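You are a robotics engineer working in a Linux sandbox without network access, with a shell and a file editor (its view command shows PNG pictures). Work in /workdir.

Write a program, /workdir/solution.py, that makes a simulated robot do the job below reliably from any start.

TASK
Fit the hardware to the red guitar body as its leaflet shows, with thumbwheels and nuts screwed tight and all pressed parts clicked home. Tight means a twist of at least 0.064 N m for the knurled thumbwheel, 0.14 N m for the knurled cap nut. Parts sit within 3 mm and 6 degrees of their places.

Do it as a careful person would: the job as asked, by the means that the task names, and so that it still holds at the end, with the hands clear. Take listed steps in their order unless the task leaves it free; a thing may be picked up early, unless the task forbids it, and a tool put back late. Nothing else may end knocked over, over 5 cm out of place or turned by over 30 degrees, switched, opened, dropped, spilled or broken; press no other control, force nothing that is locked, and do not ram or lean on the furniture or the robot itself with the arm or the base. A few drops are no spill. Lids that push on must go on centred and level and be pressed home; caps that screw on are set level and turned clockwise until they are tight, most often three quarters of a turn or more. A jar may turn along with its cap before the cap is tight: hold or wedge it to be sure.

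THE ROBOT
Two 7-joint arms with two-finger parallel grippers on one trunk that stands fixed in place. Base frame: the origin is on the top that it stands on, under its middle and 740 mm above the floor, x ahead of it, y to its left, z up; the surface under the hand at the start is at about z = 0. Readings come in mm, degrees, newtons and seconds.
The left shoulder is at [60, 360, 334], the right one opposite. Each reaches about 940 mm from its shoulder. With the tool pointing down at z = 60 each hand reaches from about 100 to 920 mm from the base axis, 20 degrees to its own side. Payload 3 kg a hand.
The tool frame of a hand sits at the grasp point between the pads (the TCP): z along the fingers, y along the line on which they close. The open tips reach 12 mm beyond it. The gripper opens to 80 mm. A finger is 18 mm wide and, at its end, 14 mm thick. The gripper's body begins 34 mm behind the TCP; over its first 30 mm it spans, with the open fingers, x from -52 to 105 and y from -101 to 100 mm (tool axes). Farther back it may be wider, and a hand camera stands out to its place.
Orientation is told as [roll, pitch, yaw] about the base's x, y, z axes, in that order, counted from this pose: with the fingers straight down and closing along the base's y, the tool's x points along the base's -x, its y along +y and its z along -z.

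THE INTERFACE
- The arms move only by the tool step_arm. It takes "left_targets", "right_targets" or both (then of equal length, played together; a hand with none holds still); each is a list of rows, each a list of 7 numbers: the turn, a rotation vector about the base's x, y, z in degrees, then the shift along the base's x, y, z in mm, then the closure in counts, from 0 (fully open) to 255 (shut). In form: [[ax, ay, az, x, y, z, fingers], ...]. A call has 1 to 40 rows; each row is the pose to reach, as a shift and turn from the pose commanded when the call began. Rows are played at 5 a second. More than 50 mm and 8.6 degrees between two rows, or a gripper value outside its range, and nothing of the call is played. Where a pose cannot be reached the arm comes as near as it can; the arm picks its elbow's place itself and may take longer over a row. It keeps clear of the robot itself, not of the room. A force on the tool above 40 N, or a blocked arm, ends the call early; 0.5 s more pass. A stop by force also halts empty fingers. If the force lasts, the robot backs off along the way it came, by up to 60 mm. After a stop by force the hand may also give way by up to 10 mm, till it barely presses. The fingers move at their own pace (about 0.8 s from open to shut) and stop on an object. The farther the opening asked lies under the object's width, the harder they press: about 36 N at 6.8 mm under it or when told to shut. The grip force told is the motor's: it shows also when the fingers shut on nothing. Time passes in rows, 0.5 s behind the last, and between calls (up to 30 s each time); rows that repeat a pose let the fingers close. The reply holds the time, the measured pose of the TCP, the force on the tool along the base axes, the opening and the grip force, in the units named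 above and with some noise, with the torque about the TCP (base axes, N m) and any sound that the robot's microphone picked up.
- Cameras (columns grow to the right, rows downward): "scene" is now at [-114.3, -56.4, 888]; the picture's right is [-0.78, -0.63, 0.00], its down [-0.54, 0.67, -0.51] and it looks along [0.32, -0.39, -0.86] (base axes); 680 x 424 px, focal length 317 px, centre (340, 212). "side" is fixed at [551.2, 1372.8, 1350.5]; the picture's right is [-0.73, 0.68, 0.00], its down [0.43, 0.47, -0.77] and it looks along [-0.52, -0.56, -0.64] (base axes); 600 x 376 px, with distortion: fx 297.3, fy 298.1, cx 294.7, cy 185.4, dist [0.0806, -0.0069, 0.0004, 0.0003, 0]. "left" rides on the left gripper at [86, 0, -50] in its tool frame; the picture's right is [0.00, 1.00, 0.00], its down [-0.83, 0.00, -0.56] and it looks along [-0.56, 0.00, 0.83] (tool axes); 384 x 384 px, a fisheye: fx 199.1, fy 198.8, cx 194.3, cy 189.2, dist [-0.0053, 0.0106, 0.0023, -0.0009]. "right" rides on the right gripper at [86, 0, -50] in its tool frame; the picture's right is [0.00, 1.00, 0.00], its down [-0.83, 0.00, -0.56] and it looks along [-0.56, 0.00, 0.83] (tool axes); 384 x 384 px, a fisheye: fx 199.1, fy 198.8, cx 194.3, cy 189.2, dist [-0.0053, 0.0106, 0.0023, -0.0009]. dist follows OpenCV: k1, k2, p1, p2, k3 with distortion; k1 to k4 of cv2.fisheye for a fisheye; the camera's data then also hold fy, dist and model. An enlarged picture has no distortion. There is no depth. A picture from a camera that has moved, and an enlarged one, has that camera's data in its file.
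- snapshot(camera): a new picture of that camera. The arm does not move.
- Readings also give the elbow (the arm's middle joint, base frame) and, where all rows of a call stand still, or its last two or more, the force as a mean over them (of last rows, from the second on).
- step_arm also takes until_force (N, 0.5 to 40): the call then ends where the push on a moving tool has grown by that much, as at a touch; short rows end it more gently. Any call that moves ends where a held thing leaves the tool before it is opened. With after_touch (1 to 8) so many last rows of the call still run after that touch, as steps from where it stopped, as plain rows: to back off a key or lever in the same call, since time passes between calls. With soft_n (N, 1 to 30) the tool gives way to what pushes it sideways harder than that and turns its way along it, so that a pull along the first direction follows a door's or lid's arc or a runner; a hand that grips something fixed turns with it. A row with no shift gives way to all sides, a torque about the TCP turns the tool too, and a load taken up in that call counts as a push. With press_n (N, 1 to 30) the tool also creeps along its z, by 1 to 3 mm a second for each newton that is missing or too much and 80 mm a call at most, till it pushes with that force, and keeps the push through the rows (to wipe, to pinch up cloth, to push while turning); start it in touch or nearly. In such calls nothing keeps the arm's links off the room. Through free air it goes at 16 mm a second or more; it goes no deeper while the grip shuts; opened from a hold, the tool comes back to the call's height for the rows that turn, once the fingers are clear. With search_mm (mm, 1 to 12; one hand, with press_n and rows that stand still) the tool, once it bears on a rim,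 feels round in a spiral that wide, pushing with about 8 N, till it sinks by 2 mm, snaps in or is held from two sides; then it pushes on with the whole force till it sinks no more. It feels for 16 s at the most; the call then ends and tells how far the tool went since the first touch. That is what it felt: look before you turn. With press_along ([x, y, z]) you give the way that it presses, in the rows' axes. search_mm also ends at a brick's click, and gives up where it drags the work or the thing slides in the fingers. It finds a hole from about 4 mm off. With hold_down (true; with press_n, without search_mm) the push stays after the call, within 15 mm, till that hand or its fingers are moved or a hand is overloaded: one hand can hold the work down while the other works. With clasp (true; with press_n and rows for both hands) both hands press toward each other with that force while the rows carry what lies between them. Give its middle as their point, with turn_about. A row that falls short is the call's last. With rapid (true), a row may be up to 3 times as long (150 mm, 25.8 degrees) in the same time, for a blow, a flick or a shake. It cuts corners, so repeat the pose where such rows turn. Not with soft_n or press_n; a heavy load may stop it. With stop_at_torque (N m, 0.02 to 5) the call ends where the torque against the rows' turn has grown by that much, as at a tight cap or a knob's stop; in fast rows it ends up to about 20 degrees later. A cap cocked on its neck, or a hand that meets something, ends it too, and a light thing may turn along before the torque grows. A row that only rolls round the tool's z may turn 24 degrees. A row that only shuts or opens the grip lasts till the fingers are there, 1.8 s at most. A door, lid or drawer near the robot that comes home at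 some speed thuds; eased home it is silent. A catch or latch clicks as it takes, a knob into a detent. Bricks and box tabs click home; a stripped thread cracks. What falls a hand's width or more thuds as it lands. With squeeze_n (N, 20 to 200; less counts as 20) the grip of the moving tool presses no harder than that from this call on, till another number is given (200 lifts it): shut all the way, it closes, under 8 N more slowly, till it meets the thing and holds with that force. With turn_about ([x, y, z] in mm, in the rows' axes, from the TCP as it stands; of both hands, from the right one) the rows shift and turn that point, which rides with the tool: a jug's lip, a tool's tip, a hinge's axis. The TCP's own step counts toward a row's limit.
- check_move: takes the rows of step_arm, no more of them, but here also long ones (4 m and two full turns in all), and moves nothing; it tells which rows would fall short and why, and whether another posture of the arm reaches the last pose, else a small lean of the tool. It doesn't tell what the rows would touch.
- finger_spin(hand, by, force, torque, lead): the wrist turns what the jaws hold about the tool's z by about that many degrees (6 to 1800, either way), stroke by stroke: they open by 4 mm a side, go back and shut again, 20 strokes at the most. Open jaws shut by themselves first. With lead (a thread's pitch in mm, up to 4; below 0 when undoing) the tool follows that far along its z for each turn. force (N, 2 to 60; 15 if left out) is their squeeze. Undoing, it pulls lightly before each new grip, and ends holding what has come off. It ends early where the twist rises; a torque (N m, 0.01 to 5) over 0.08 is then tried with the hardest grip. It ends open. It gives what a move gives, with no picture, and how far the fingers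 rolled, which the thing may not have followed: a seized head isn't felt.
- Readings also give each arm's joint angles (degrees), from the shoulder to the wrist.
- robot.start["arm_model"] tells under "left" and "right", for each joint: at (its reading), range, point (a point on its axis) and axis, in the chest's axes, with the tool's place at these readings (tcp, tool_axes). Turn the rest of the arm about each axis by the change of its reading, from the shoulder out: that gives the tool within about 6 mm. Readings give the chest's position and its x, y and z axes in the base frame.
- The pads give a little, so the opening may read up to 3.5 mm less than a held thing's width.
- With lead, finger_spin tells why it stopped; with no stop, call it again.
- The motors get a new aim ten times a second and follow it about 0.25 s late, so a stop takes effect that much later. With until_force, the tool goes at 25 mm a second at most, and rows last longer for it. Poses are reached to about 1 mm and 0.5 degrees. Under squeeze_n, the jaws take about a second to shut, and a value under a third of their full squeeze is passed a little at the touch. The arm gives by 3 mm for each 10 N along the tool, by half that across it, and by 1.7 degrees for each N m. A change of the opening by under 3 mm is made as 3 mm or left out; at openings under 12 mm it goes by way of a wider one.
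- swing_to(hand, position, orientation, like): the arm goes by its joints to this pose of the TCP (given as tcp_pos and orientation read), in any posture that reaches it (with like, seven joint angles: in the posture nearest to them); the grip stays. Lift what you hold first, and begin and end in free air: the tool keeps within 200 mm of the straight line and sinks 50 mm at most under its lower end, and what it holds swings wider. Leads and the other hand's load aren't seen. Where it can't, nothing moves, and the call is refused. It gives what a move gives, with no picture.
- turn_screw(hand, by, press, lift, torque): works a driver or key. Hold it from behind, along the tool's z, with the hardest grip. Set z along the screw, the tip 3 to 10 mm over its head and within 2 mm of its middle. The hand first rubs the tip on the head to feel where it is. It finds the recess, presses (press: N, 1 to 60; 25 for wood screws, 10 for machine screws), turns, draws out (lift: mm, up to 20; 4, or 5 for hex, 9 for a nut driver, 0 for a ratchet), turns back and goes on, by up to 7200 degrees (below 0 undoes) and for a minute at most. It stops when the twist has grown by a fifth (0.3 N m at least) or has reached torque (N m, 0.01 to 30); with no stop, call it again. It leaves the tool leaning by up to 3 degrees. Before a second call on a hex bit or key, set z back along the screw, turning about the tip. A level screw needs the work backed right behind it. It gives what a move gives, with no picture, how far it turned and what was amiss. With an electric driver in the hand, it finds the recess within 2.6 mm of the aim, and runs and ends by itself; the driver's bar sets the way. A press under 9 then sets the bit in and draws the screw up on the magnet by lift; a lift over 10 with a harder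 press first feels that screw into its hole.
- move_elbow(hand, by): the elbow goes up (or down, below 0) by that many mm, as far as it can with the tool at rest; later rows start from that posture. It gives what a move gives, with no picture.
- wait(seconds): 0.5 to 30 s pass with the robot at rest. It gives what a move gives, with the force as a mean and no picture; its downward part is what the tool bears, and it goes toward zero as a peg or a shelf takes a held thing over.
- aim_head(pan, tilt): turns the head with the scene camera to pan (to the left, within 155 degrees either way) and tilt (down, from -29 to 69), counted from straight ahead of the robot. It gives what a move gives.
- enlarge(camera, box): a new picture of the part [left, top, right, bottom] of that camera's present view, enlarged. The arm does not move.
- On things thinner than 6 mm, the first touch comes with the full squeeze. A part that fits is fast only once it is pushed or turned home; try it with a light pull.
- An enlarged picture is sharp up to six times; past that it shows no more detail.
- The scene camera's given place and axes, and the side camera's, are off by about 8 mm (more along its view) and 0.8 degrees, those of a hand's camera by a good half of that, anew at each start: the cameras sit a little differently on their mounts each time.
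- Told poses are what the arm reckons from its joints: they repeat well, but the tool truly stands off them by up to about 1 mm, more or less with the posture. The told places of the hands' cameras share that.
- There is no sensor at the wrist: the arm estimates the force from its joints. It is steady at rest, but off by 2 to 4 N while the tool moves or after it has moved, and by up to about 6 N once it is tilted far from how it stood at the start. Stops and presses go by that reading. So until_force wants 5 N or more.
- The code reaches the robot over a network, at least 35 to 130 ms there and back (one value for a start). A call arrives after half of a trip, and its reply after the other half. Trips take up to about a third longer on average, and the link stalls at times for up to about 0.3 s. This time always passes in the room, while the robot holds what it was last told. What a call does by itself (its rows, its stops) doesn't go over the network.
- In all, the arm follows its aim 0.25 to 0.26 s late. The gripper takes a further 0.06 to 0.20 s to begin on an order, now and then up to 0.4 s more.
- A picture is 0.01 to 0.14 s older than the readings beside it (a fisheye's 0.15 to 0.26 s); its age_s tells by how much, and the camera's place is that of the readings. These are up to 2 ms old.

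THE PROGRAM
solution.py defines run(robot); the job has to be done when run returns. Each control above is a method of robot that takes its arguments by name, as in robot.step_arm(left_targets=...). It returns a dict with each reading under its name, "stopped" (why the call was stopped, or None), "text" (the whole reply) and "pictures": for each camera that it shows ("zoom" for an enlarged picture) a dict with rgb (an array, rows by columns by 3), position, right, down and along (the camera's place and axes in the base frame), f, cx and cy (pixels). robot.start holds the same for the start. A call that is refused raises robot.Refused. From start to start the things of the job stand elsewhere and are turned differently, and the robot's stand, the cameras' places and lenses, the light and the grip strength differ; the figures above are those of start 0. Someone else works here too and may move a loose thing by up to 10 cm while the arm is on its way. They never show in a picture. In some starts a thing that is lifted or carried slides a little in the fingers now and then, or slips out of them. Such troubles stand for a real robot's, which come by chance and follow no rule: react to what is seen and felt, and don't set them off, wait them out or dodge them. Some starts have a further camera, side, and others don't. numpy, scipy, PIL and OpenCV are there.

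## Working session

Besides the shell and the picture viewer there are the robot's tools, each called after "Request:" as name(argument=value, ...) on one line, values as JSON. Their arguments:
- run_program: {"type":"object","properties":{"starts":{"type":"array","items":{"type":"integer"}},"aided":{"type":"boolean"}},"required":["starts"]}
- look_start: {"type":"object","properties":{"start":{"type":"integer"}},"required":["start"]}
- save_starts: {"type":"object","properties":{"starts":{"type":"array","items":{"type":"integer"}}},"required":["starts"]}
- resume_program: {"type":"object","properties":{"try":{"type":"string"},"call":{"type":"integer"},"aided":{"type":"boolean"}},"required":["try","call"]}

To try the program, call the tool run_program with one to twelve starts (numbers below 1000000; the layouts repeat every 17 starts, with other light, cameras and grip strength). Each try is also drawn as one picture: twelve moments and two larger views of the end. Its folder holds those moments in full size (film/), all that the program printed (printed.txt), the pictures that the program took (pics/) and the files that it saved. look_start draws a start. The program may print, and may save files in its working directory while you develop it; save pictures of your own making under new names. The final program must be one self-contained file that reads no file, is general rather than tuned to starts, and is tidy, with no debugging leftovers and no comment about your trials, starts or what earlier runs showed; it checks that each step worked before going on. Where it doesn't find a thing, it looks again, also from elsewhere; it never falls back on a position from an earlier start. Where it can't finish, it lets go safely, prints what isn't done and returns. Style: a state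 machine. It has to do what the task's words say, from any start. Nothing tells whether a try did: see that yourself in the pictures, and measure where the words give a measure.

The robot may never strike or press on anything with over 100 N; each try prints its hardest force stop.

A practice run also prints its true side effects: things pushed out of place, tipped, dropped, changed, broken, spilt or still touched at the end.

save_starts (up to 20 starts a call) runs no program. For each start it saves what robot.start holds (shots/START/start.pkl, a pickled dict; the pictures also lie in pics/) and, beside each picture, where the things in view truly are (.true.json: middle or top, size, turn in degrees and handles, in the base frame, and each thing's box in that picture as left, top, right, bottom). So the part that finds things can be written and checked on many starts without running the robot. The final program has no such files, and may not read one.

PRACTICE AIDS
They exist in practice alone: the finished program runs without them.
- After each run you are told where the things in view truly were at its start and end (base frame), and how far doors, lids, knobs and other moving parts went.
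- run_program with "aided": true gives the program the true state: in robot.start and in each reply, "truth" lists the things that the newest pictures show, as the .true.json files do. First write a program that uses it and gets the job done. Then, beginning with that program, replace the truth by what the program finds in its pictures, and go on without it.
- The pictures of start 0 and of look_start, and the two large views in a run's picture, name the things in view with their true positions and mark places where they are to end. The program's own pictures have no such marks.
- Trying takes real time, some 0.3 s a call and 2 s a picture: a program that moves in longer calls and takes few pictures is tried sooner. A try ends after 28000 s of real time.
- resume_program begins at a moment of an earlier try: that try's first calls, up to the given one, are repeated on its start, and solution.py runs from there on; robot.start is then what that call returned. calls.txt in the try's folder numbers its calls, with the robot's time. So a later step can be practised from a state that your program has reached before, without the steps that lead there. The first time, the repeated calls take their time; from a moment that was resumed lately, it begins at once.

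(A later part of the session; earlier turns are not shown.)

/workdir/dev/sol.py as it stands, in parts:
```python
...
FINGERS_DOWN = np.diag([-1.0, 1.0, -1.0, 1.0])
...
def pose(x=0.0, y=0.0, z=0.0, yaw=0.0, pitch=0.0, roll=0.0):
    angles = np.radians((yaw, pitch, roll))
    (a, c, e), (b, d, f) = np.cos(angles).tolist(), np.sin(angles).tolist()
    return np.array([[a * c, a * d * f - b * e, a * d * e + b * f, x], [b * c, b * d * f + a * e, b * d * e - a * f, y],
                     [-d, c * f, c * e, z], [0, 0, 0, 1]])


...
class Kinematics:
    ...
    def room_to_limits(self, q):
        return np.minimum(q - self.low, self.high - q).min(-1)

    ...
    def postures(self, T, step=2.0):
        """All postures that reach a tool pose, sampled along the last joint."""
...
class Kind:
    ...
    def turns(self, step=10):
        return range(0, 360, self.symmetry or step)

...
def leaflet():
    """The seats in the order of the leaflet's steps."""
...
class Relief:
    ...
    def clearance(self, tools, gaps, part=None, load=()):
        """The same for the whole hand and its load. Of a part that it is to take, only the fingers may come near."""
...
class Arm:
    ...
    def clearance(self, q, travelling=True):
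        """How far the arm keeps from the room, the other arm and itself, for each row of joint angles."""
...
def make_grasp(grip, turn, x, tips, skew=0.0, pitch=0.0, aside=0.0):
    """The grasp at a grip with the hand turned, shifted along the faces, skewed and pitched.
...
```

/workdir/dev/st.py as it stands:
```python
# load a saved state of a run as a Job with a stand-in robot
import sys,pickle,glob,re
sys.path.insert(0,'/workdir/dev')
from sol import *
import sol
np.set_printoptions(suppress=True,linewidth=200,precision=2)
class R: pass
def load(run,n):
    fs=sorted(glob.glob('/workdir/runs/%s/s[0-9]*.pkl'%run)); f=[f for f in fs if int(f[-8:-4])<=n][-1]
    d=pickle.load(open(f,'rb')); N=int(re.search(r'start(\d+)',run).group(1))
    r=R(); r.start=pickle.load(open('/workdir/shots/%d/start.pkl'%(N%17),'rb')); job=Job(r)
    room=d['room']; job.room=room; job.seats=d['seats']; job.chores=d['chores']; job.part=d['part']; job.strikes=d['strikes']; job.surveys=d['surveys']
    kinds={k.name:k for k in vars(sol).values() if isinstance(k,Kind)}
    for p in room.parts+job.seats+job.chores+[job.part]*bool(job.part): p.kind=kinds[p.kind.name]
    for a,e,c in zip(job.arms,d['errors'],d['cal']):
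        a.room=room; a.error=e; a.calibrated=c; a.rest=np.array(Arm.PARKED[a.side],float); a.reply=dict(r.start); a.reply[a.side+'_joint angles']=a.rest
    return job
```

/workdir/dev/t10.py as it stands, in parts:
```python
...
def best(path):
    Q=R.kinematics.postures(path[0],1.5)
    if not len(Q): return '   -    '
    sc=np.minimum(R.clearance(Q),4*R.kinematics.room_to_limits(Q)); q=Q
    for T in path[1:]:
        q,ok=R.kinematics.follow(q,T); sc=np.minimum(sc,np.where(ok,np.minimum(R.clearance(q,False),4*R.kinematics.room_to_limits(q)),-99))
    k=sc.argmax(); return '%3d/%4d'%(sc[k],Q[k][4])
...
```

```bash
cd /workdir; ls runs | grep 023; grep -n "finger_spin" runs/023_start5/tap.txt | cut -c1-260 | head -40; grep -n "finger_spin" runs/034_start*/tap.txt | cut -c1-300 | head -30
```

```text
023_start0
023_start3
023_start5
023_start7
253:233 333s finger_spin by=540 force=30 torque=0.1 lead=0.8 -> [416.9, -340.1, 67.3] F[-0.2, -1.7, -0.4] gap30.9 q[37, 8, -29, 162, 20, 12, 79] fingers rolled: 540.0 / strokes: 4
263:243 380s finger_spin by=540 force=30 torque=0.1 lead=0.8 -> [416.9, -340.7, 67.3] F[0.0, -2.7, -1.8] gap30.6 q[36, 8, -28, 162, 22, 11, 77] fingers rolled: 540.0 / strokes: 4
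266:246 417s finger_spin by=540 force=30 torque=0.1 lead=0.8 -> [417.1, -341.2, 66.3] F[0.6, -0.5, -1.0] gap29.7 q[27, 8, -20, 163, 15, 10, 42] fingers rolled: 373.0 / strokes: 4 / stopped: the twist at the wrist rose to the torque asked for
730:655 974s finger_spin by=540 force=30 torque=0.2 lead=0.8 -> [421.0, -386.8, 78.6] F[0.3, -1.7, -0.2] gap27.6 q[37, 6, -37, 162, 18, 13, 118] fingers rolled: 540.0 / strokes: 4
748:673 1033s finger_spin by=540 force=30 torque=0.2 lead=0.8 -> [420.9, -386.7, 78.5] F[-0.1, -0.1, -0.1] gap28.2 q[8, 5, -12, 163, 3, 12, 100] fingers rolled: 540.0 / strokes: 4
753:678 1075s finger_spin by=540 force=30 torque=0.2 lead=0.8 -> [421.1, -386.0, 77.7] F[0.3, -2.5, -0.8] gap28.2 q[11, 5, -14, 162, 5, 13, 99] fingers rolled: 540.0 / strokes: 4
758:683 1118s finger_spin by=540 force=30 torque=0.2 lead=0.8 -> [421.0, -386.6, 78.1] F[0.5, -1.4, -2.2] gap28.1 q[12, 5, -15, 162, 4, 13, 100] fingers rolled: 540.0 / strokes: 4
763:688 1142s finger_spin by=540 force=30 torque=0.2 lead=0.8 -> [420.7, -386.9, 79.2] F[0.8, -1.2, 0.7] gap27.4 q[-6, 5, 2, 163, 0, 12, -44] fingers rolled: 22.0 / strokes: 2 / stopped: the twist at the wrist rose to the torque asked for
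runs/034_start49/tap.txt:315:280 370s finger_spin by=810 force=30 torque=0.1 lead=0.8 -> [343.3, -440.8, 69.0] F[-6.2, 1.3, 14.0] gap19.9 q[-88, 1, 68, 173, -16, 7, -164] stopped: the force on the tool passed its limit at 52 N (the readings are from after the stop)
runs/034_start49/tap.txt:320:285 381s finger_spin by=810 force=30 torque=0.1 lead=0.8 -> [344.4, -440.0, 69.2] F[-4.4, 3.7, 11.7] gap18.7 q[-67, 1, 50, 173, -6, 7, -53] stopped: the force on the tool passed its limit at 50 N (the readings are from after the stop)
runs/034_start49/tap.txt:329:294 463s finger_spin by=810 force=30 torque=0.1 lead=0.8 -> [343.2, -441.9, 73.6] F[-0.1, 1.2, 1.0] gap32.4 q[-46, -1, 31, 174, 3, 7, -112] fingers rolled: 392.0 / strokes: 10
runs/034_start49/tap.txt:334:299 519s finger_spin by=810 force=30 torque=0.1 lead=0.8 -> [342.9, -440.5, 66.7] F[0.6, -0.6, -1.5] gap30.8 q[-3, 1, -11, 174, 8, 4, -28] fingers rolled: 810.0 / strokes: 6
runs/034_start49/tap.txt:339:304 542s finger_spin by=810 force=30 torque=0.1 lead=0.8 -> [343.5, -440.8, 67.2] F[0.8, 0.5, 0.8] gap29.6 q[-3, 1, -13, 174, -2, 6, 24] fingers rolled: 175.0 / strokes: 3 / stopped: the twist at the wrist rose to the torque asked for
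runs/034_start49/tap.txt:393:350 612s finger_spin by=810 force=30 torque=0.2 lead=0.8 -> [339.3, -486.5, 80.2] F[0.6, -1.0, 0.5] gap16.4 q[-104, -18, 96, 167, 59, 20, 70] stopped: the force on the tool passed its limit at 45 N (the readings are from after the stop)
runs/034_start49/tap.txt:402:359 628s finger_spin by=810 force=30 torque=0.2 lead=0.8 -> [340.1, -486.7, 80.2] F[-0.2, -1.1, -1.4] gap16.4 q[-83, -3, 63, 172, 15, 10, -48] stopped: the force on the tool passed its limit at 40 N (the readings are from after the stop)
runs/034_start49/tap.txt:409:366 642s finger_spin by=810 force=30 torque=0.2 lead=0.8 -> [339.4, -486.7, 79.6] F[-1.2, -1.8, -5.2] gap17.2 q[-84, -3, 64, 172, 15, 10, 72] stopped: the force on the tool passed its limit at 40 N (the readings are from after the stop)
runs/034_start49/tap.txt:416:373 662s finger_spin by=810 force=30 torque=0.2 lead=0.8 -> [338.5, -486.8, 79.3] F[4.9, 0.3, 0.0] gap16.4 q[-96, -4, 78, 171, 22, 10, 120] stopped: the force on the tool passed its limit at 40 N (the readings are from after the stop)
runs/034_start49/tap.txt:423:380 677s finger_spin by=810 force=30 torque=0.2 lead=0.8 -> [339.3, -486.7, 79.4] F[6.1, -2.4, -3.1] gap16.4 q[-77, -2, 56, 172, 12, 9, -24] stopped: the force on the tool passed its limit at 46 N (the readings are from after the stop)
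runs/034_start49/tap.txt:446:401 745s finger_spin by=810 force=30 torque=0.2 lead=0.8 -> [339.9, -486.6, 76.5] F[1.6, 1.6, 0.5] gap16.4 q[-98, -2, 77, 171, 11, 10, -41] stopped: the force on the tool passed its limit at 45 N (the readings are from after the stop)
runs/034_start49/tap.txt:451:406 758s finger_spin by=810 force=30 torque=0.2 lead=0.8 -> [339.4, -487.4, 76.6] F[1.4, 3.5, 11.7] gap16.4 q[-98, -2, 77, 172, 10, 9, 51] stopped: the force on the tool passed its limit at 62 N (the readings are from after the stop)
runs/034_start49/tap.txt:460:415 779s finger_spin by=810 force=30 torque=0.2 lead=0.8 -> [339.5, -486.2, 81.9] F[-2.1, 0.4, -0.5] gap16.4 q[-86, -4, 69, 171, 22, 11, 76] stopped: the force on the tool passed its limit at 42 N (the readings are from after the stop)
runs/034_start49/tap.txt:470:425 830s finger_spin by=810 force=30 torque=0.2 lead=0.8 -> [339.4, -486.5, 79.2] F[-0.4, -1.2, -0.1] gap27.3 q[-37, -1, 14, 172, 3, 9, -73] fingers rolled: 406.0 / strokes: 5 / stopped: the twist at the wrist rose to the torque asked for
```

```bash
cd /workdir; cat > dev/t23.py <<'E'
from st import *
job=load('035_start56',578); room=job.room
for arm in job.arms:
  k=arm.kinematics
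  for xy in ((343.6,-341),(339.6,-387)):
    for z in (68,80,90,100,110,120,140):
        T=pose(*xy,z,yaw=-90)@FINGERS_DOWN
        q=k.postures(T,1)
        if not len(q): print(arm.side,xy,z,'none'); continue
        fr=arm.clearance(q,travelling=False); q=q[fr>3]
        if not len(q): print(arm.side,xy,z,'blocked',fr.max()); continue
        m=k.room_to_limits(q)
        print(arm.side,xy,z,len(q),'best',q[m.argmax()].round(),m.max().round(1),'| least swivel',q[(np.abs(q[:,2])).argmin()].round())
E
python3 dev/t23.py
```

```text
right (343.6, -341) 68 242 best [  28.   18.  -32.  147. -151.  -20. -120.] 13.1 | least swivel [-11.  17.  20. 145. 162. -19. -65.]
right (343.6, -341) 80 215 best [  32.   17.  -36.  147. -153.  -22. -118.] 11.3 | least swivel [-15.  16.  24. 146. 162. -21. -65.]
right (343.6, -341) 90 190 best [-29.  16.  40. 147. 154. -23. -56.] 9.8 | least swivel [-20.  14.  29. 146. 162. -22. -65.]
right (343.6, -341) 100 160 best [-33.  15.  43. 147. 156. -25. -58.] 8.3 | least swivel [-25.  13.  34. 146. 162. -24. -65.]
right (343.6, -341) 110 130 best [  45.   14.  -48.  147. -157.  -26. -113.] 6.9 | least swivel [-31.  12.  40. 146. 162. -26. -65.]
right (343.6, -341) 120 96 best [  50.   12.  -52.  146. -159.  -28. -111.] 5.4 | least swivel [-38.  11.  47. 146. 162. -27. -65.]
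right (343.6, -341) 140 18 best [  62.   11.  -64.  146. -161.  -31. -108.] 2.4 | least swivel [-54.  10.  63. 146. 162. -30. -65.]
right (339.6, -387) 68 242 best [  19.   18.  -32.  147. -151.  -20. -130.] 13.4 | least swivel [  10.   17.  -20.  146. -162.  -19. -117.]
right (339.6, -387) 80 213 best [  24.   17.  -37.  147. -152.  -21. -128.] 11.5 | least swivel [  14.   15.  -25.  146. -162.  -21. -117.]
right (339.6, -387) 90 190 best [  28.   15.  -40.  147. -154.  -23. -126.] 10.1 | least swivel [  19.   14.  -29.  146. -162.  -22. -117.]
right (339.6, -387) 100 164 best [-43.  14.  44. 147. 155. -24. -67.] 8.5 | least swivel [  24.   13.  -35.  147. -162.  -24. -117.]
right (339.6, -387) 110 128 best [  38.   13.  -50.  147. -156.  -26. -123.] 7.0 | least swivel [  30.   12.  -41.  147. -162.  -25. -117.]
right (339.6, -387) 120 100 best [  43.   12.  -55.  147. -158.  -27. -121.] 5.6 | least swivel [  38.   11.  -49.  147. -162.  -27. -117.]
right (339.6, -387) 140 24 best [  55.   11.  -67.  147. -161.  -30. -118.] 2.6 | least swivel [  54.   10.  -66.  147. -162.  -30. -117.]
left (343.6, -341) 68 49 best [ 68.  57.   0.  69.  -0.  54. -22.] 41.9 | least swivel [ 68.  57.   0.  69.  -0.  54. -22.]
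left (343.6, -341) 80 49 best [ 68.  56.   0.  70.  -0.  54. -22.] 43.2 | least swivel [ 68.  56.   0.  70.  -0.  54. -22.]
left (343.6, -341) 90 47 best [ 68.  55.   0.  70.  -0.  55. -22.] 44.2 | least swivel [ 68.  55.   0.  70.  -0.  55. -22.]
left (343.6, -341) 100 47 best [ 68.  54.   0.  70.  -0.  56. -22.] 45.2 | least swivel [ 68.  54.   0.  70.  -0.  56. -22.]
left (343.6, -341) 110 48 best [ 68.  53.   0.  70.  -0.  57. -22.] 46.1 | least swivel [ 68.  53.   0.  70.  -0.  57. -22.]
left (343.6, -341) 120 48 best [ 68.  52.   0.  70.  -0.  58. -22.] 47.0 | least swivel [ 68.  52.   0.  70.  -0.  58. -22.]
left (343.6, -341) 140 50 best [ 68.  50.   0.  70.  -0.  59. -22.] 48.7 | least swivel [ 68.  50.   0.  70.  -0.  59. -22.]
left (339.6, -387) 68 30 best [ 70.  71.  -2.  43.   2.  66. -21.] 27.9 | least swivel [ 70.  71.  -2.  43.   2.  66. -21.]
left (339.6, -387) 80 28 best [ 70.  70.  -2.  44.   2.  66. -21.] 29.4 | least swivel [ 70.  70.  -2.  44.   2.  66. -21.]
left (339.6, -387) 90 28 best [ 70.  68.  -2.  45.   2.  67. -21.] 30.5 | least swivel [ 70.  68.  -2.  45.   2.  67. -21.]
left (339.6, -387) 100 28 best [ 70.  67.  -2.  45.   2.  67. -21.] 31.6 | least swivel [ 70.  67.  -2.  45.   2.  67. -21.]
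left (339.6, -387) 110 32 best [ 70.  66.  -2.  46.   2.  68. -21.] 32.5 | least swivel [ 70.  66.  -2.  46.   2.  68. -21.]
left (339.6, -387) 120 32 best [ 70.  66.  -2.  46.   2.  69. -21.] 33.4 | least swivel [ 70.  66.  -2.  46.   2.  69. -21.]
left (339.6, -387) 140 31 best [ 69.  64.   2.  46.  -2.  70. -20.] 35.0 | least swivel [ 69.  64.   2.  46.  -2.  70. -20.]
```

```bash
cd /workdir; for s in 0 3 5 7; do echo == $s; grep -E "^Step|^Not|^All" runs/023_start$s/log.txt | cut -c1-100 | tr '\n' '|' | cut -c1-1500; echo; done; ls runs | sed 's/_start.*//' | uniq -c | tail -20
```

```text
== 0
Step 2: the tailpiece is fitted (+0.6 mm, 0.87).|Step 2: the thumbwheel is fitted (+0.7 mm, 0.79).|Step 2: the thumbwheel is fitted (+0.9 mm, 0.83).|Step 3: the bridge is fitted (+0.5 mm, 0.78).|Step 3: the cap nut is fitted (-0.6 mm, 0.69).|Step 3: the cap nut is fitted (+2.8 mm, 0.70).|Step 4: the black pickup is fitted (-3.2 mm, 0.94).|Step 4: the gold pickup is fitted (-1.0 mm, 1.01).|Step 5: the pickup ring is fitted (+0.3 mm, 1.17).|Step 5: the pickup ring is fitted (+0.0 mm, 1.19).|Step 6: the toggle switch is fitted (-0.4 mm, 0.64).|Step 6: the output jack is fitted (+0.2 mm, 0.60).|Step 6: the control panel is fitted (+0.1 mm, 0.79).|Step 7: the switch cap is fitted (+0.8 mm, 0.74).|Step 7: the knob is fitted (+0.2 mm, 0.81).|Step 7: the knob is fitted (+0.3 mm, 0.86).|Step 7: the knob is fitted (+1.2 mm, 0.87).|Step 7: the knob is fitted (+2.7 mm, 0.82).|Not done: battery, pickguard|

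== 3
Step 2: the tailpiece is fitted (-0.1 mm, 0.99).|Step 2: the thumbwheel is fitted (+0.0 mm, 0.89).|Step 3: the cap nut is fitted (-0.1 mm, 0.83).|Step 3: the cap nut is fitted (+1.8 mm, 0.82).|Step 4: the black pickup is fitted (-3.0 mm, 0.95).|Step 4: the gold pickup is fitted (-1.6 mm, 1.04).|Step 5: the pickup ring is fitted (+0.1 mm, 1.30).|Step 5: the pickup ring is fitted (+0.2 mm, 1.21).|Step 6: the toggle switch is fitted (-0.1 mm, 0.63).|Step 6: the output jack is fitted (+0.6 mm, 0.68).|Step 6: the control panel is fitted (-0.4 mm, 0.73).|Step 7: the switch cap is fitted (+2.5 mm, 0.79).|Step 7: the knob is fitted (+1.0 mm, 0.97).|Step 7: the knob is fitted (+0.5 mm, 0.85).|Step 7: the knob is fitted (+0.2 mm, 0.84).|Step 7: the knob is fitted (+0.1 mm, 0.89).|Not done: thumbwheel, bridge, battery, pickguard|

== 5
Step 2: the tailpiece is fitted (-0.2 mm, 0.97).|Step 2: the thumbwheel is fitted (+0.1 mm, 0.91).|Step 3: the cap nut is fitted (-0.2 mm, 0.73).|Step 4: the battery is fitted (-0.5 mm, 1.02).|Step 4: the black pickup is fitted (-2.4 mm, 0.95).|Step 4: the gold pickup is fitted (-1.2 mm, 1.00).|Step 5: the pickup ring is fitted (+0.0 mm, 1.30).|Step 5: the pickup ring is fitted (+0.2 mm, 1.24).|Step 6: the toggle switch is fitted (+0.3 mm, 0.61).|Step 6: the output jack is fitted (-0.3 mm, 0.66).|Step 6: the control panel is fitted (+0.3 mm, 0.74).|Step 7: the switch cap is fitted (+1.5 mm, 0.73).|Step 7: the knob is fitted (+0.5 mm, 0.91).|Step 7: the knob is fitted (+0.5 mm, 0.87).|Step 7: the knob is fitted (+0.5 mm, 1.01).|Step 7: the knob is fitted (+0.3 mm, 0.84).|Not done: thumbwheel, bridge, cap nut, pickguard|

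== 7
Step 2: the tailpiece is fitted (-0.1 mm, 0.97).|Step 2: the thumbwheel is fitted (+0.3 mm, 0.82).|Step 2: the thumbwheel is fitted (+0.2 mm, 0.90).|Not done: bridge, cap nut, cap nut, battery, black pickup, gold pickup, pickguard, pickup ring, pick|

      6 016
      3 017
      6 018
      3 019
      4 020
     12 021
      5 022
      4 023
      1 024
      1 025
      1 026
      2 027
      1 028
      1 029
      1 030
      1 031
      4 032
      4 033
      2 034
     12 035
```

```bash
cd /workdir; cat > dev/t24.py <<'E'
from st import *
job=load('035_start56',578); room=job.room; room.parts=[]; room.clutter=[]
G0=room.guitar.copy()
for gy in (-497,-447,-397,-297,-147,-97):
  room.guitar=pose(380,gy,50)
  print('== guitar y',gy)
  for seat in leaflet():
    grip=seat.kind.grips[0]; g=make_grasp(grip,0,0,grip.tips); out=''
    for arm in job.arms:
        k=arm.kinematics; best=None
        for yaw in seat.kind.turns(90):
          for turn in (0,180):
            T=room.guitar@seat.pose@pose(yaw=yaw)@make_grasp(grip,turn,0,grip.tips).tool
            q=k.postures(T,2)
            if not len(q): continue
            q=q[arm.clearance(q,travelling=False)>3]
            if not len(q): continue
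            m=k.room_to_limits(q)-0.02*np.abs(q[:,[2,4]]).sum(1)
            if best is None or m.max()>best[0]: best=m.max(),q[m.argmax()]
        out+=' | %s r%d %s'%(arm.side[0],np.linalg.norm(T[:2,3]-arm.foot),'-' if best is None else '%.0f %s'%(k.room_to_limits(best[1]),best[1].round().astype(int)[1:6]))
        if arm.side=='right': rr=np.linalg.norm(T[:2,3]-arm.foot)
    if rr<320: print('%-14s z%d'%(seat.kind.name,T[2,3]),out)
E
python3 dev/t24.py
```

```text
== guitar y -497
battery        z57  | r r248 18 [ 16  32 154 145 -15] | l r815 -
pickguard      z64  | r r254 16 [  16  -35  153 -147  -17] | l r830 -
control panel  z67  | r r305 11 [  21  -29  142 -152  -22] | l r950 -
knob           z70  | r r317 12 [ 53 -79 162  87  52] | l r969 -
knob           z70  | r r292 12 [  19  -31  145 -152  -21] | l r932 -
knob           z70  | r r270 14 [ 17  35 149 150 -19] | l r895 -
== guitar y -447
thumbwheel     z66  | r r311 11 [ 40 -77 163  82  40] | l r896 -
battery        z57  | r r241 19 [  16  -33  155 -144  -14] | l r768 37 [62  7 63 -8 56]
gold pickup    z64  | r r319 12 [ 36 -74 162  79  35] | l r786 32 [67  3 52 -3 61]
pickguard      z64  | r r244 17 [ 15  36 155 147 -16] | l r782 34 [ 65  12  55 -12  60]
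control panel  z67  | r r274 14 [ 18  34 149 149 -19] | l r902 -
knob           z70  | r r309 11 [ 46 -79 163  84  45] | l r957 -
knob           z70  | r r285 12 [  18  -33  146 -151  -21] | l r920 -
knob           z70  | r r264 14 [  16  -36  151 -149  -19] | l r883 -
knob           z70  | r r247 16 [ 14  39 154 148 -17] | l r847 -
== guitar y -397
thumbwheel     z66  | r r294 12 [ 20  30 145 151 -21] | l r849 -
cap nut        z78  | r r306 10 [ 41 -82 164  80  41] | l r891 -
battery        z57  | r r245 18 [  16  -32  154 -146  -15] | l r720 48 [51  1 83 -1 47]
pickguard      z64  | r r244 17 [ 15  36 155 147 -16] | l r735 46 [53  3 78 -4 49]
control panel  z67  | r r249 16 [ 15  36 153 148 -17] | l r853 -
knob           z70  | r r278 13 [ 18  33 148 151 -20] | l r908 -
knob           z70  | r r258 15 [ 16  37 152 149 -18] | l r872 -
knob           z70  | r r242 16 [  14  -41  155 -147  -17] | l r835 -
knob           z70  | r r232 17 [  13  -42  157 -147  -16] | l r799 26 [ 73  19  41 -20  68]
== guitar y -297
thumbwheel     z66  | r r283 13 [  19  -32  147 -150  -20] | l r755 42 [57  2 69 -2 53]
cap nut        z78  | r r280 12 [ 17  36 147 152 -21] | l r797 29 [70 -2 44  2 66]
battery        z57  | r r279 15 [ 19  29 147 149 -18] | l r627 62 [ 37   0 109   0  34]
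pickguard      z64  | r r274 14 [ 18  32 149 149 -19] | l r641 61 [ 38   1 106  -1  36]
output jack    z65  | r r288 13 [  19  -31  146 -150  -20] | l r846 -
control panel  z67  | r r227 16 [ 13  39 158 147 -15] | l r758 41 [ 58  10  68 -10  54]
knob           z70  | r r235 17 [ 13  42 156 147 -16] | l r812 -
knob           z70  | r r228 16 [  13  -42  158 -147  -16] | l r776 36 [ 63  10  59 -10  59]
knob           z70  | r r228 16 [  12  -42  158 -148  -15] | l r739 46 [53  6 76 -6 51]
knob           z70  | r r234 17 [ 13  42 157 147 -16] | l r703 52 [47  3 88 -3 45]
== guitar y -147
cap nut        z78  | r r304 10 [ 19  31 142 154 -23] | l r658 60 [ 39   0 102   0  40]
output jack    z65  | r r286 13 [ 19  31 146 150 -20] | l r706 51 [48  0 87  0 45]
control panel  z67  | r r271 14 [ 17  33 149 150 -19] | l r616 62 [ 34   1 112  -1  34]
knob           z70  | r r244 16 [ 14  39 154 148 -17] | l r669 58 [41  1 98 -1 40]
knob           z70  | r r261 15 [ 16  37 151 149 -18] | l r634 63 [ 36   0 108   0  36]
knob           z70  | r r281 13 [ 18  34 147 150 -20] | l r599 60 [ 39  35 114 -36  38]
knob           z70  | r r305 11 [  20  -30  142 -153  -22] | l r564 54 [ 45  52 120 -54  44]
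== guitar y -97
output jack    z65  | r r302 12 [ 21  28 143 152 -21] | l r661 58 [ 41   0 101   0  39]
control panel  z67  | r r301 12 [  20  -30  143 -152  -21] | l r570 55 [ 43  48 119 -50  41]
knob           z70  | r r267 14 [  17  -36  150 -149  -19] | l r623 64 [ 35   1 110  -1  35]
knob           z70  | r r289 12 [ 19  32 146 151 -21] | l r587 58 [ 41  42 116 -43  40]
knob           z70  | r r313 10 [ 25 -75 164  71  26] | l r553 52 [ 47  56 122 -58  45]
```

```bash
cd /workdir; for s in 3 5; do echo == $s; grep -E "press_n|until_force=9" runs/023_start$s/tap.txt | awk '{print}' | sed -E 's/step_arm.*-> //' | cut -c1-170 | tail -32; done
```

```text
== 3
145 199s [380.6, -487.5, 63.4] F[0.9, 1.2, 1.9] gap18.5 q[0, 7, -18, 164, 15, 9, -32] 
187 244s [417.5, -441.2, 69.9] F[0.3, 0.0, -0.4] gap19.3 q[-1, 7, -10, 161, 9, 12, -110] stopped in row 14: the force on the tool changed by as much as was asked
588 875s [421.9, -487.2, 91.5] F[-1.6, 0.8, 2.4] gap16.2 q[-12, 5, -1, 162, 35, 4, -47] stopped in row 4: the force on the tool changed by as much as was asked
589 882s [420.4, -487.2, 86.7] F[-2.0, -0.1, 2.0] gap16.2 q[-13, 6, 1, 162, 39, 3, -51] the right tool went since the first touch: [-1.5, 0.1, -4.9] / stopped in row 5: i
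707 1160s [339.6, -487.2, 84.8] F[-0.6, 1.2, -0.7] gap16.8 q[9, -3, -37, 172, -11, 12, -2] stopped in row 7: the force on the tool changed by as much as was asked
1111 1794s [380.0, -396.9, 63.8] F[-0.2, 1.9, -1.4] gap37.5 q[0, 5, -6, 169, 1, 7, -188] 
1156 1840s [380.4, -309.7, 72.7] F[0.2, 2.5, -0.5] gap37.2 q[4, 2, 5, 168, 1, 12, 8] stopped in row 10: the force on the tool changed by as much as was asked
1157 1848s [382.1, -308.8, 65.1] F[0.4, 0.3, 1.0] gap37.2 q[4, 5, 4, 169, -3, 5, 12] the right tool went since the first touch: [1.9, 0.5, -7.0] / stopped in row 5: it sa
1195 1886s [381.4, -375.6, 70.9] F[-0.3, 0.8, 0.6] gap2.8 q[0, 3, -3, 169, 0, 8, -3] stopped in row 7: the force on the tool changed by as much as was asked
1209 1904s [380.3, -397.4, 70.0] F[0.3, 0.1, 0.2] gap74.2 q[-5, 3, -2, 169, -1, 8, 84] heard: snap / stopped in row 8: the force on the tool changed by as much as was ask
1252 1948s [380.1, -286.3, 70.8] F[0.3, 1.6, 0.6] gap2.8 q[14, 3, 0, 168, 2, 9, -168] stopped in row 6: the force on the tool changed by as much as was asked
1261 1961s [380.6, -308.7, 70.0] F[0.2, 1.3, 0.4] gap74.5 q[3, 3, 6, 168, -2, 8, -79] heard: snap / stopped in row 8: the force on the tool changed by as much as was aske
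1299 2001s [468.7, -250.5, 65.9] F[0.9, 0.8, 1.0] gap12.9 q[23, 14, -7, 151, 6, 15, 66] stopped in row 13: the force on the tool changed by as much as was asked
1300 2003s [469.0, -250.3, 65.8] F[-1.7, 2.7, 10.6] gap12.9 q[23, 14, -6, 151, 6, 15, 66] 
1301 2006s [468.8, -250.1, 64.6] F[-7.1, -0.7, 21.9] gap12.9 q[23, 14, -7, 151, 6, 15, 66] heard: snap
1373 2083s [338.5, -540.5, 70.6] F[0.2, 1.1, 0.5] gap15.7 q[-6, 4, -24, 167, 9, 9, -134] stopped in row 10: the force on the tool changed by as much as was asked
1374 2089s [338.0, -540.5, 65.2] F[1.2, 0.5, 1.3] gap15.4 q[-9, 6, -19, 167, 16, 7, -138] the right tool went since the first touch: [-0.4, 0.2, -5.0] / heard: snap / sto
1417 2137s [288.3, -463.6, 68.3] F[0.0, 0.3, 2.1] gap43.1 q[17, 18, -54, 156, -132, -19, -82] stopped in row 12: the force on the tool changed by as much as was asked
1418 2140s [288.3, -463.6, 68.1] F[-0.8, 0.6, 13.9] gap43.1 q[16, 18, -53, 156, -132, -19, -82] 
1419 2142s [287.7, -463.3, 66.9] F[-0.1, 1.0, 19.3] gap43.1 q[16, 18, -53, 156, -131, -19, -83] heard: snap
1468 2193s [468.8, -250.7, 77.0] F[-0.6, -0.8, -0.3] gap10.1 q[-12, 13, 23, 151, -17, 18, 87] heard: snap / stopped in row 12: the force on the tool changed by as much as
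1512 2243s [289.3, -520.2, 71.7] F[-0.8, 1.2, 1.9] gap18.8 q[-111, -26, 98, 169, 75, 27, -120] stopped in row 13: the force on the tool changed by as much as was asked
1513 2245s [289.3, -520.2, 71.5] F[0.3, 2.1, 9.9] gap18.8 q[-111, -26, 98, 169, 75, 27, -120] 
1514 2247s [289.3, -519.6, 70.5] F[-0.9, 3.5, 19.8] gap18.8 q[-112, -25, 99, 169, 76, 26, -121] heard: snap
1558 2295s [287.9, -482.5, 72.9] F[-0.5, 1.3, 2.3] gap18.8 q[13, 18, -52, 154, -137, -20, -159] stopped in row 13: the force on the tool changed by as much as was asked
1559 2297s [288.0, -482.7, 72.5] F[-1.2, 1.7, 12.0] gap18.8 q[12, 18, -52, 154, -137, -20, -159] 
1560 2299s [287.9, -482.8, 71.0] F[-0.1, 0.8, 19.8] gap18.8 q[11, 18, -51, 154, -136, -20, -160] heard: snap
1611 2356s [288.8, -443.6, 73.2] F[-0.9, 0.6, 2.1] gap18.5 q[-154, -17, 122, 157, -134, -20, -31] stopped in row 13: the force on the tool changed by as much as was asked
1612 2358s [288.6, -443.8, 72.8] F[-1.7, 0.7, 13.2] gap18.5 q[-155, -17, 122, 157, -133, -20, -32] 
1613 2360s [288.5, -444.0, 70.8] F[-1.9, 1.4, 17.6] gap18.5 q[-155, -18, 123, 157, -132, -19, -33] heard: snap, snap
1683 2435s [284.6, -402.1, 85.3] F[-1.1, -0.5, 2.2] gap17.9 q[-129, -11, 109, 161, -144, -15, -14] stopped in row 2: the force on the tool changed by as much as was asked
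1684 2440s [287.9, -405.5, 73.3] F[0.0, 0.1, 2.7] gap17.9 q[-144, -12, 120, 161, -136, -14, -27] the right tool went since the first touch: [3.1, -3.2, -12.1] / heard: sn
== 5
175 234s [379.5, -386.4, 64.0] F[-1.9, -1.5, 7.0] gap18.4 q[-5, 4, 1, 169, 1, 7, -6] 
222 284s [416.8, -340.3, 69.8] F[0.9, -1.5, 0.1] gap19.3 q[0, 6, 3, 163, 0, 11, 93] stopped in row 14: the force on the tool changed by as much as was asked
644 932s [420.8, -386.9, 83.0] F[0.8, -1.7, 0.5] gap16.8 q[-4, 4, 0, 163, 3, 13, -52] stopped in row 6: the force on the tool changed by as much as was asked
782 1264s [302.4, -218.1, 63.0] F[0.5, -0.6, -0.3] gap25.0 q[4, 21, 40, 149, 133, -24, -3] 
823 1309s [379.5, -296.8, 63.8] F[0.3, 0.5, -0.5] gap37.5 q[9, 5, 3, 169, 5, 6, -173] stopped in row 12: the force on the tool changed by as much as was asked
877 1366s [378.9, -208.3, 63.3] F[-0.4, -2.6, -1.2] gap37.5 q[8, 8, 15, 163, -12, 9, -146] 
1268 1861s [379.5, -274.6, 70.6] F[2.1, -1.6, 0.2] gap2.9 q[9, 4, 5, 168, -2, 9, 16] stopped in row 7: the force on the tool changed by as much as was asked
1282 1878s [379.4, -297.0, 70.5] F[0.5, -0.6, 0.6] gap73.7 q[6, 3, 4, 168, -2, 8, 102] stopped in row 7: the force on the tool changed by as much as was asked
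1283 1880s [379.5, -296.9, 69.2] F[-2.2, -1.5, 13.8] gap73.6 q[6, 3, 4, 168, -2, 8, 102] heard: snap
1327 1927s [379.4, -187.1, 70.6] F[0.1, -1.5, 0.6] gap2.9 q[17, 7, 10, 162, -6, 12, -148] stopped in row 7: the force on the tool changed by as much as was asked
1340 1944s [378.3, -209.1, 70.5] F[0.4, -2.3, 1.8] gap73.7 q[22, 6, 3, 164, -1, 10, -64] stopped in row 7: the force on the tool changed by as much as was asked
1341 1946s [378.3, -209.0, 69.3] F[-2.4, -3.2, 12.1] gap73.7 q[22, 6, 3, 164, -2, 10, -64] heard: snap
1378 1985s [468.1, -149.6, 65.6] F[-0.1, -0.8, -0.9] gap14.5 q[9, 18, 16, 144, -15, 19, -87] stopped in row 13: the force on the tool changed by as much as was asked
1379 1987s [468.2, -149.6, 65.3] F[-4.5, -2.8, 12.3] gap14.5 q[9, 18, 16, 144, -15, 19, -87] 
1380 1989s [467.8, -149.7, 64.4] F[-6.5, -4.3, 18.4] gap14.5 q[9, 18, 15, 144, -15, 19, -87] heard: snap
1420 2032s [338.5, -439.4, 78.1] F[0.6, -1.7, 0.3] gap15.1 q[-87, -9, 85, 172, 46, 13, 87] stopped in row 5: the force on the tool changed by as much as was asked
1421 2036s [337.9, -440.0, 64.0] F[-1.7, 0.6, 5.8] gap15.2 q[-126, -5, 122, 172, 42, 8, 89] the right tool went since the first touch: [-0.2, -0.2, -9.5] / heard: snap / 
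1467 2088s [287.9, -362.7, 67.9] F[1.6, -2.9, 2.8] gap43.2 q[-140, -14, 125, 160, -133, -16, -59] stopped in row 13: the force on the tool changed by as much as was asked
1468 2090s [287.8, -362.7, 67.8] F[0.3, -2.3, 11.7] gap43.2 q[-140, -14, 125, 160, -133, -16, -60] 
1469 2093s [288.2, -363.0, 66.7] F[1.8, 0.0, 16.8] gap43.3 q[-141, -14, 126, 161, -132, -16, -61] heard: snap
1506 2134s [468.0, -149.7, 77.8] F[-0.1, -0.9, -0.1] gap9.7 q[17, 15, 9, 145, -6, 20, 76] stopped in row 13: the force on the tool changed by as much as was asked
1507 2136s [467.4, -149.7, 76.3] F[-3.3, -2.7, 10.2] gap9.7 q[17, 16, 9, 145, -6, 20, 76] heard: snap
1559 2193s [288.9, -419.8, 72.3] F[-0.3, -0.7, 0.4] gap18.0 q[122, -15, -123, 159, 133, -18, 43] heard: snap / stopped in row 13: the force on the tool changed by as much
1609 2249s [288.5, -381.3, 73.3] F[1.0, -3.2, 2.5] gap18.6 q[128, -15, -120, 160, 133, -18, 104] stopped in row 12: the force on the tool changed by as much as was asked
1610 2252s [288.3, -381.3, 73.0] F[2.1, -4.8, 11.8] gap18.6 q[129, -14, -120, 160, 132, -18, 104] 
1611 2254s [288.3, -382.0, 70.9] F[0.3, -7.1, 21.2] gap18.6 q[131, -15, -122, 161, 131, -17, 106] heard: snap, snap
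1657 2306s [288.7, -343.6, 83.0] F[-0.1, -1.5, 0.7] gap18.0 q[139, -20, -118, 157, 131, -28, -158] stopped in row 5: the force on the tool changed by as much as was asked
1658 2311s [288.8, -343.3, 70.2] F[-0.2, 0.6, 0.2] gap17.9 q[142, -22, -121, 158, 126, -27, -153] the right tool went since the first touch: [0.3, 0.6, -12.9] / heard: sn
1729 2399s [287.9, -305.7, 71.7] F[0.3, -1.3, 0.3] gap17.9 q[-122, -16, 121, 160, -132, -18, -106] stopped in row 12: the force on the tool changed by as much as was aske
1730 2401s [287.9, -305.9, 70.4] F[-1.9, -4.7, 11.3] gap17.9 q[-122, -16, 122, 160, -132, -18, -107] heard: snap
```

```bash
cd /workdir; grep -H "passed its limit\|blocked" runs/035_start*/tap.txt | sed -E 's/runs.035_start//; s/tap.txt://; s/\(the readings are from after the stop\)//; s/the force on the tool passed its limit at//' | cut -c1-260
```

```text
54/665 1165s finger_spin by=810 force=30 torque=0.1 lead=0.8 -> [343.0, -440.8, 72.0] F[2.7, -0.1, 1.2] gap18.5 q[-102, -10, 101, 170, 52, 13, -107] stopped:  40 N 
54/681 1239s finger_spin by=810 force=30 torque=0.1 lead=0.8 -> [341.7, -441.2, 75.1] F[1.9, 1.0, -1.6] gap3.8 q[-96, -11, 95, 170, 51, 14, -69] stopped:  40 N 
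54/691 1252s finger_spin by=810 force=30 torque=0.1 lead=0.8 -> [343.2, -440.4, 67.7] F[0.7, 1.9, 7.7] gap18.5 q[-120, -4, 113, 172, 30, 7, -100] stopped:  40 N 
54/701 1266s finger_spin by=810 force=30 torque=0.1 lead=0.8 -> [343.3, -441.1, 67.6] F[-2.2, -0.4, 5.0] gap18.5 q[-124, -3, 115, 173, 25, 7, -111] stopped:  40 N 
55/342 581s swing_to like=[-8.0, -11.6, 8.3, 127.8, 3.0, 55.0, -54.3] -> [608.5, 150.6, 340.0] F[2.1, -0.5, 0.2] gap79.9 q[16, 2, 6, 118, -5, 51, -67] stopped:  40 N 
55/652 1130s step_arm right=5x[0.0, 0.0, 0.0, 8.5, -1.4, 0.0, 255.0] press_n=5 press_along=[0, 0, -1] -> [464.0, -409.5, 33.3] F[-3.3, -0.7, 0.9] gap0.7 q[8, 21, -19, 156, -32, -8, 6] stopped in row 5:  40 N 
55/903 1566s finger_spin by=810 force=30 torque=0.1 lead=0.8 -> [367.2, -490.8, 68.3] F[-4.2, 1.8, 0.7] gap19.2 q[38, 9, -51, 165, 35, 12, 120] stopped:  43 N 
59/261 390s step_arm right=4x[-0.1, -0.1, 0.0, -0.1, 0.3, -30.1, 169.0] until_force=10 -> [502.0, -481.4, 21.7] F[-0.2, -1.6, -0.4] gap27.4 q[-16, 26, 0, 138, 54, 25, -139] stopped in row 4:  40 N 
61/480 744s step_arm right=1x[0, 0, 0, 0, 0, 0, 255] -> [435.0, -54.2, 21.9] F[1.4, -2.6, -0.5] gap0.0 q[21, 28, 14, 137, -24, 18, -35] stopped in row 1:  40 N 
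61/866 1329s step_arm right=1x[0, 0, 0, 0, 0, 0, 255] -> [589.3, 62.7, 13.4] F[2.6, -2.7, -0.6] gap18.4 q[36, 49, 3, 94, -4, 37, -189] stopped in row 1:  40 N 
64/222 365s step_arm right=1x[0, 0, 0, 0, 0, 0, 166] -> [363.9, -826.3, 12.9] F[0.7, 0.4, -0.5] gap28.6 q[-59, 35, 2, 126, -2, 14, -187] stopped in row 1:  40 N 
65/681 1155s finger_spin by=810 force=30 torque=0.1 lead=0.8 -> [343.4, -440.7, 68.6] F[-2.1, 0.1, 4.8] gap18.7 q[60, 4, -67, 173, 29, 7, -52] stopped:  40 N 
65/686 1182s finger_spin by=810 force=30 torque=0.1 lead=0.8 -> [342.7, -441.3, 68.5] F[0.2, 1.3, -1.9] gap18.7 q[39, 1, -53, 174, 5, 6, -114] stopped:  40 N 
65/706 1246s finger_spin by=810 force=30 torque=0.1 lead=0.8 -> [342.6, -440.6, 67.8] F[-2.9, 1.2, 3.5] gap18.7 q[96, -2, -118, 173, -18, 7, -90] stopped:  44 N 
65/736 1291s finger_spin by=810 force=30 torque=0.1 lead=0.8 -> [342.7, -441.2, 67.9] F[-0.5, -0.4, 0.5] gap18.6 q[-110, -9, 109, 170, 50, 11, -109] stopped:  40 N 
66/598 1050s finger_spin by=810 force=30 torque=0.1 lead=0.8 -> [343.1, -441.1, 69.4] F[-4.3, 0.8, 4.0] gap19.5 q[-89, 1, 72, 173, -4, 7, -103] stopped:  48 N 
66/608 1082s finger_spin by=810 force=30 torque=0.1 lead=0.8 -> [343.2, -440.5, 68.6] F[-3.0, -1.1, 6.6] gap18.9 q[-61, 1, 43, 173, -7, 7, -82] stopped:  89 N 
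```

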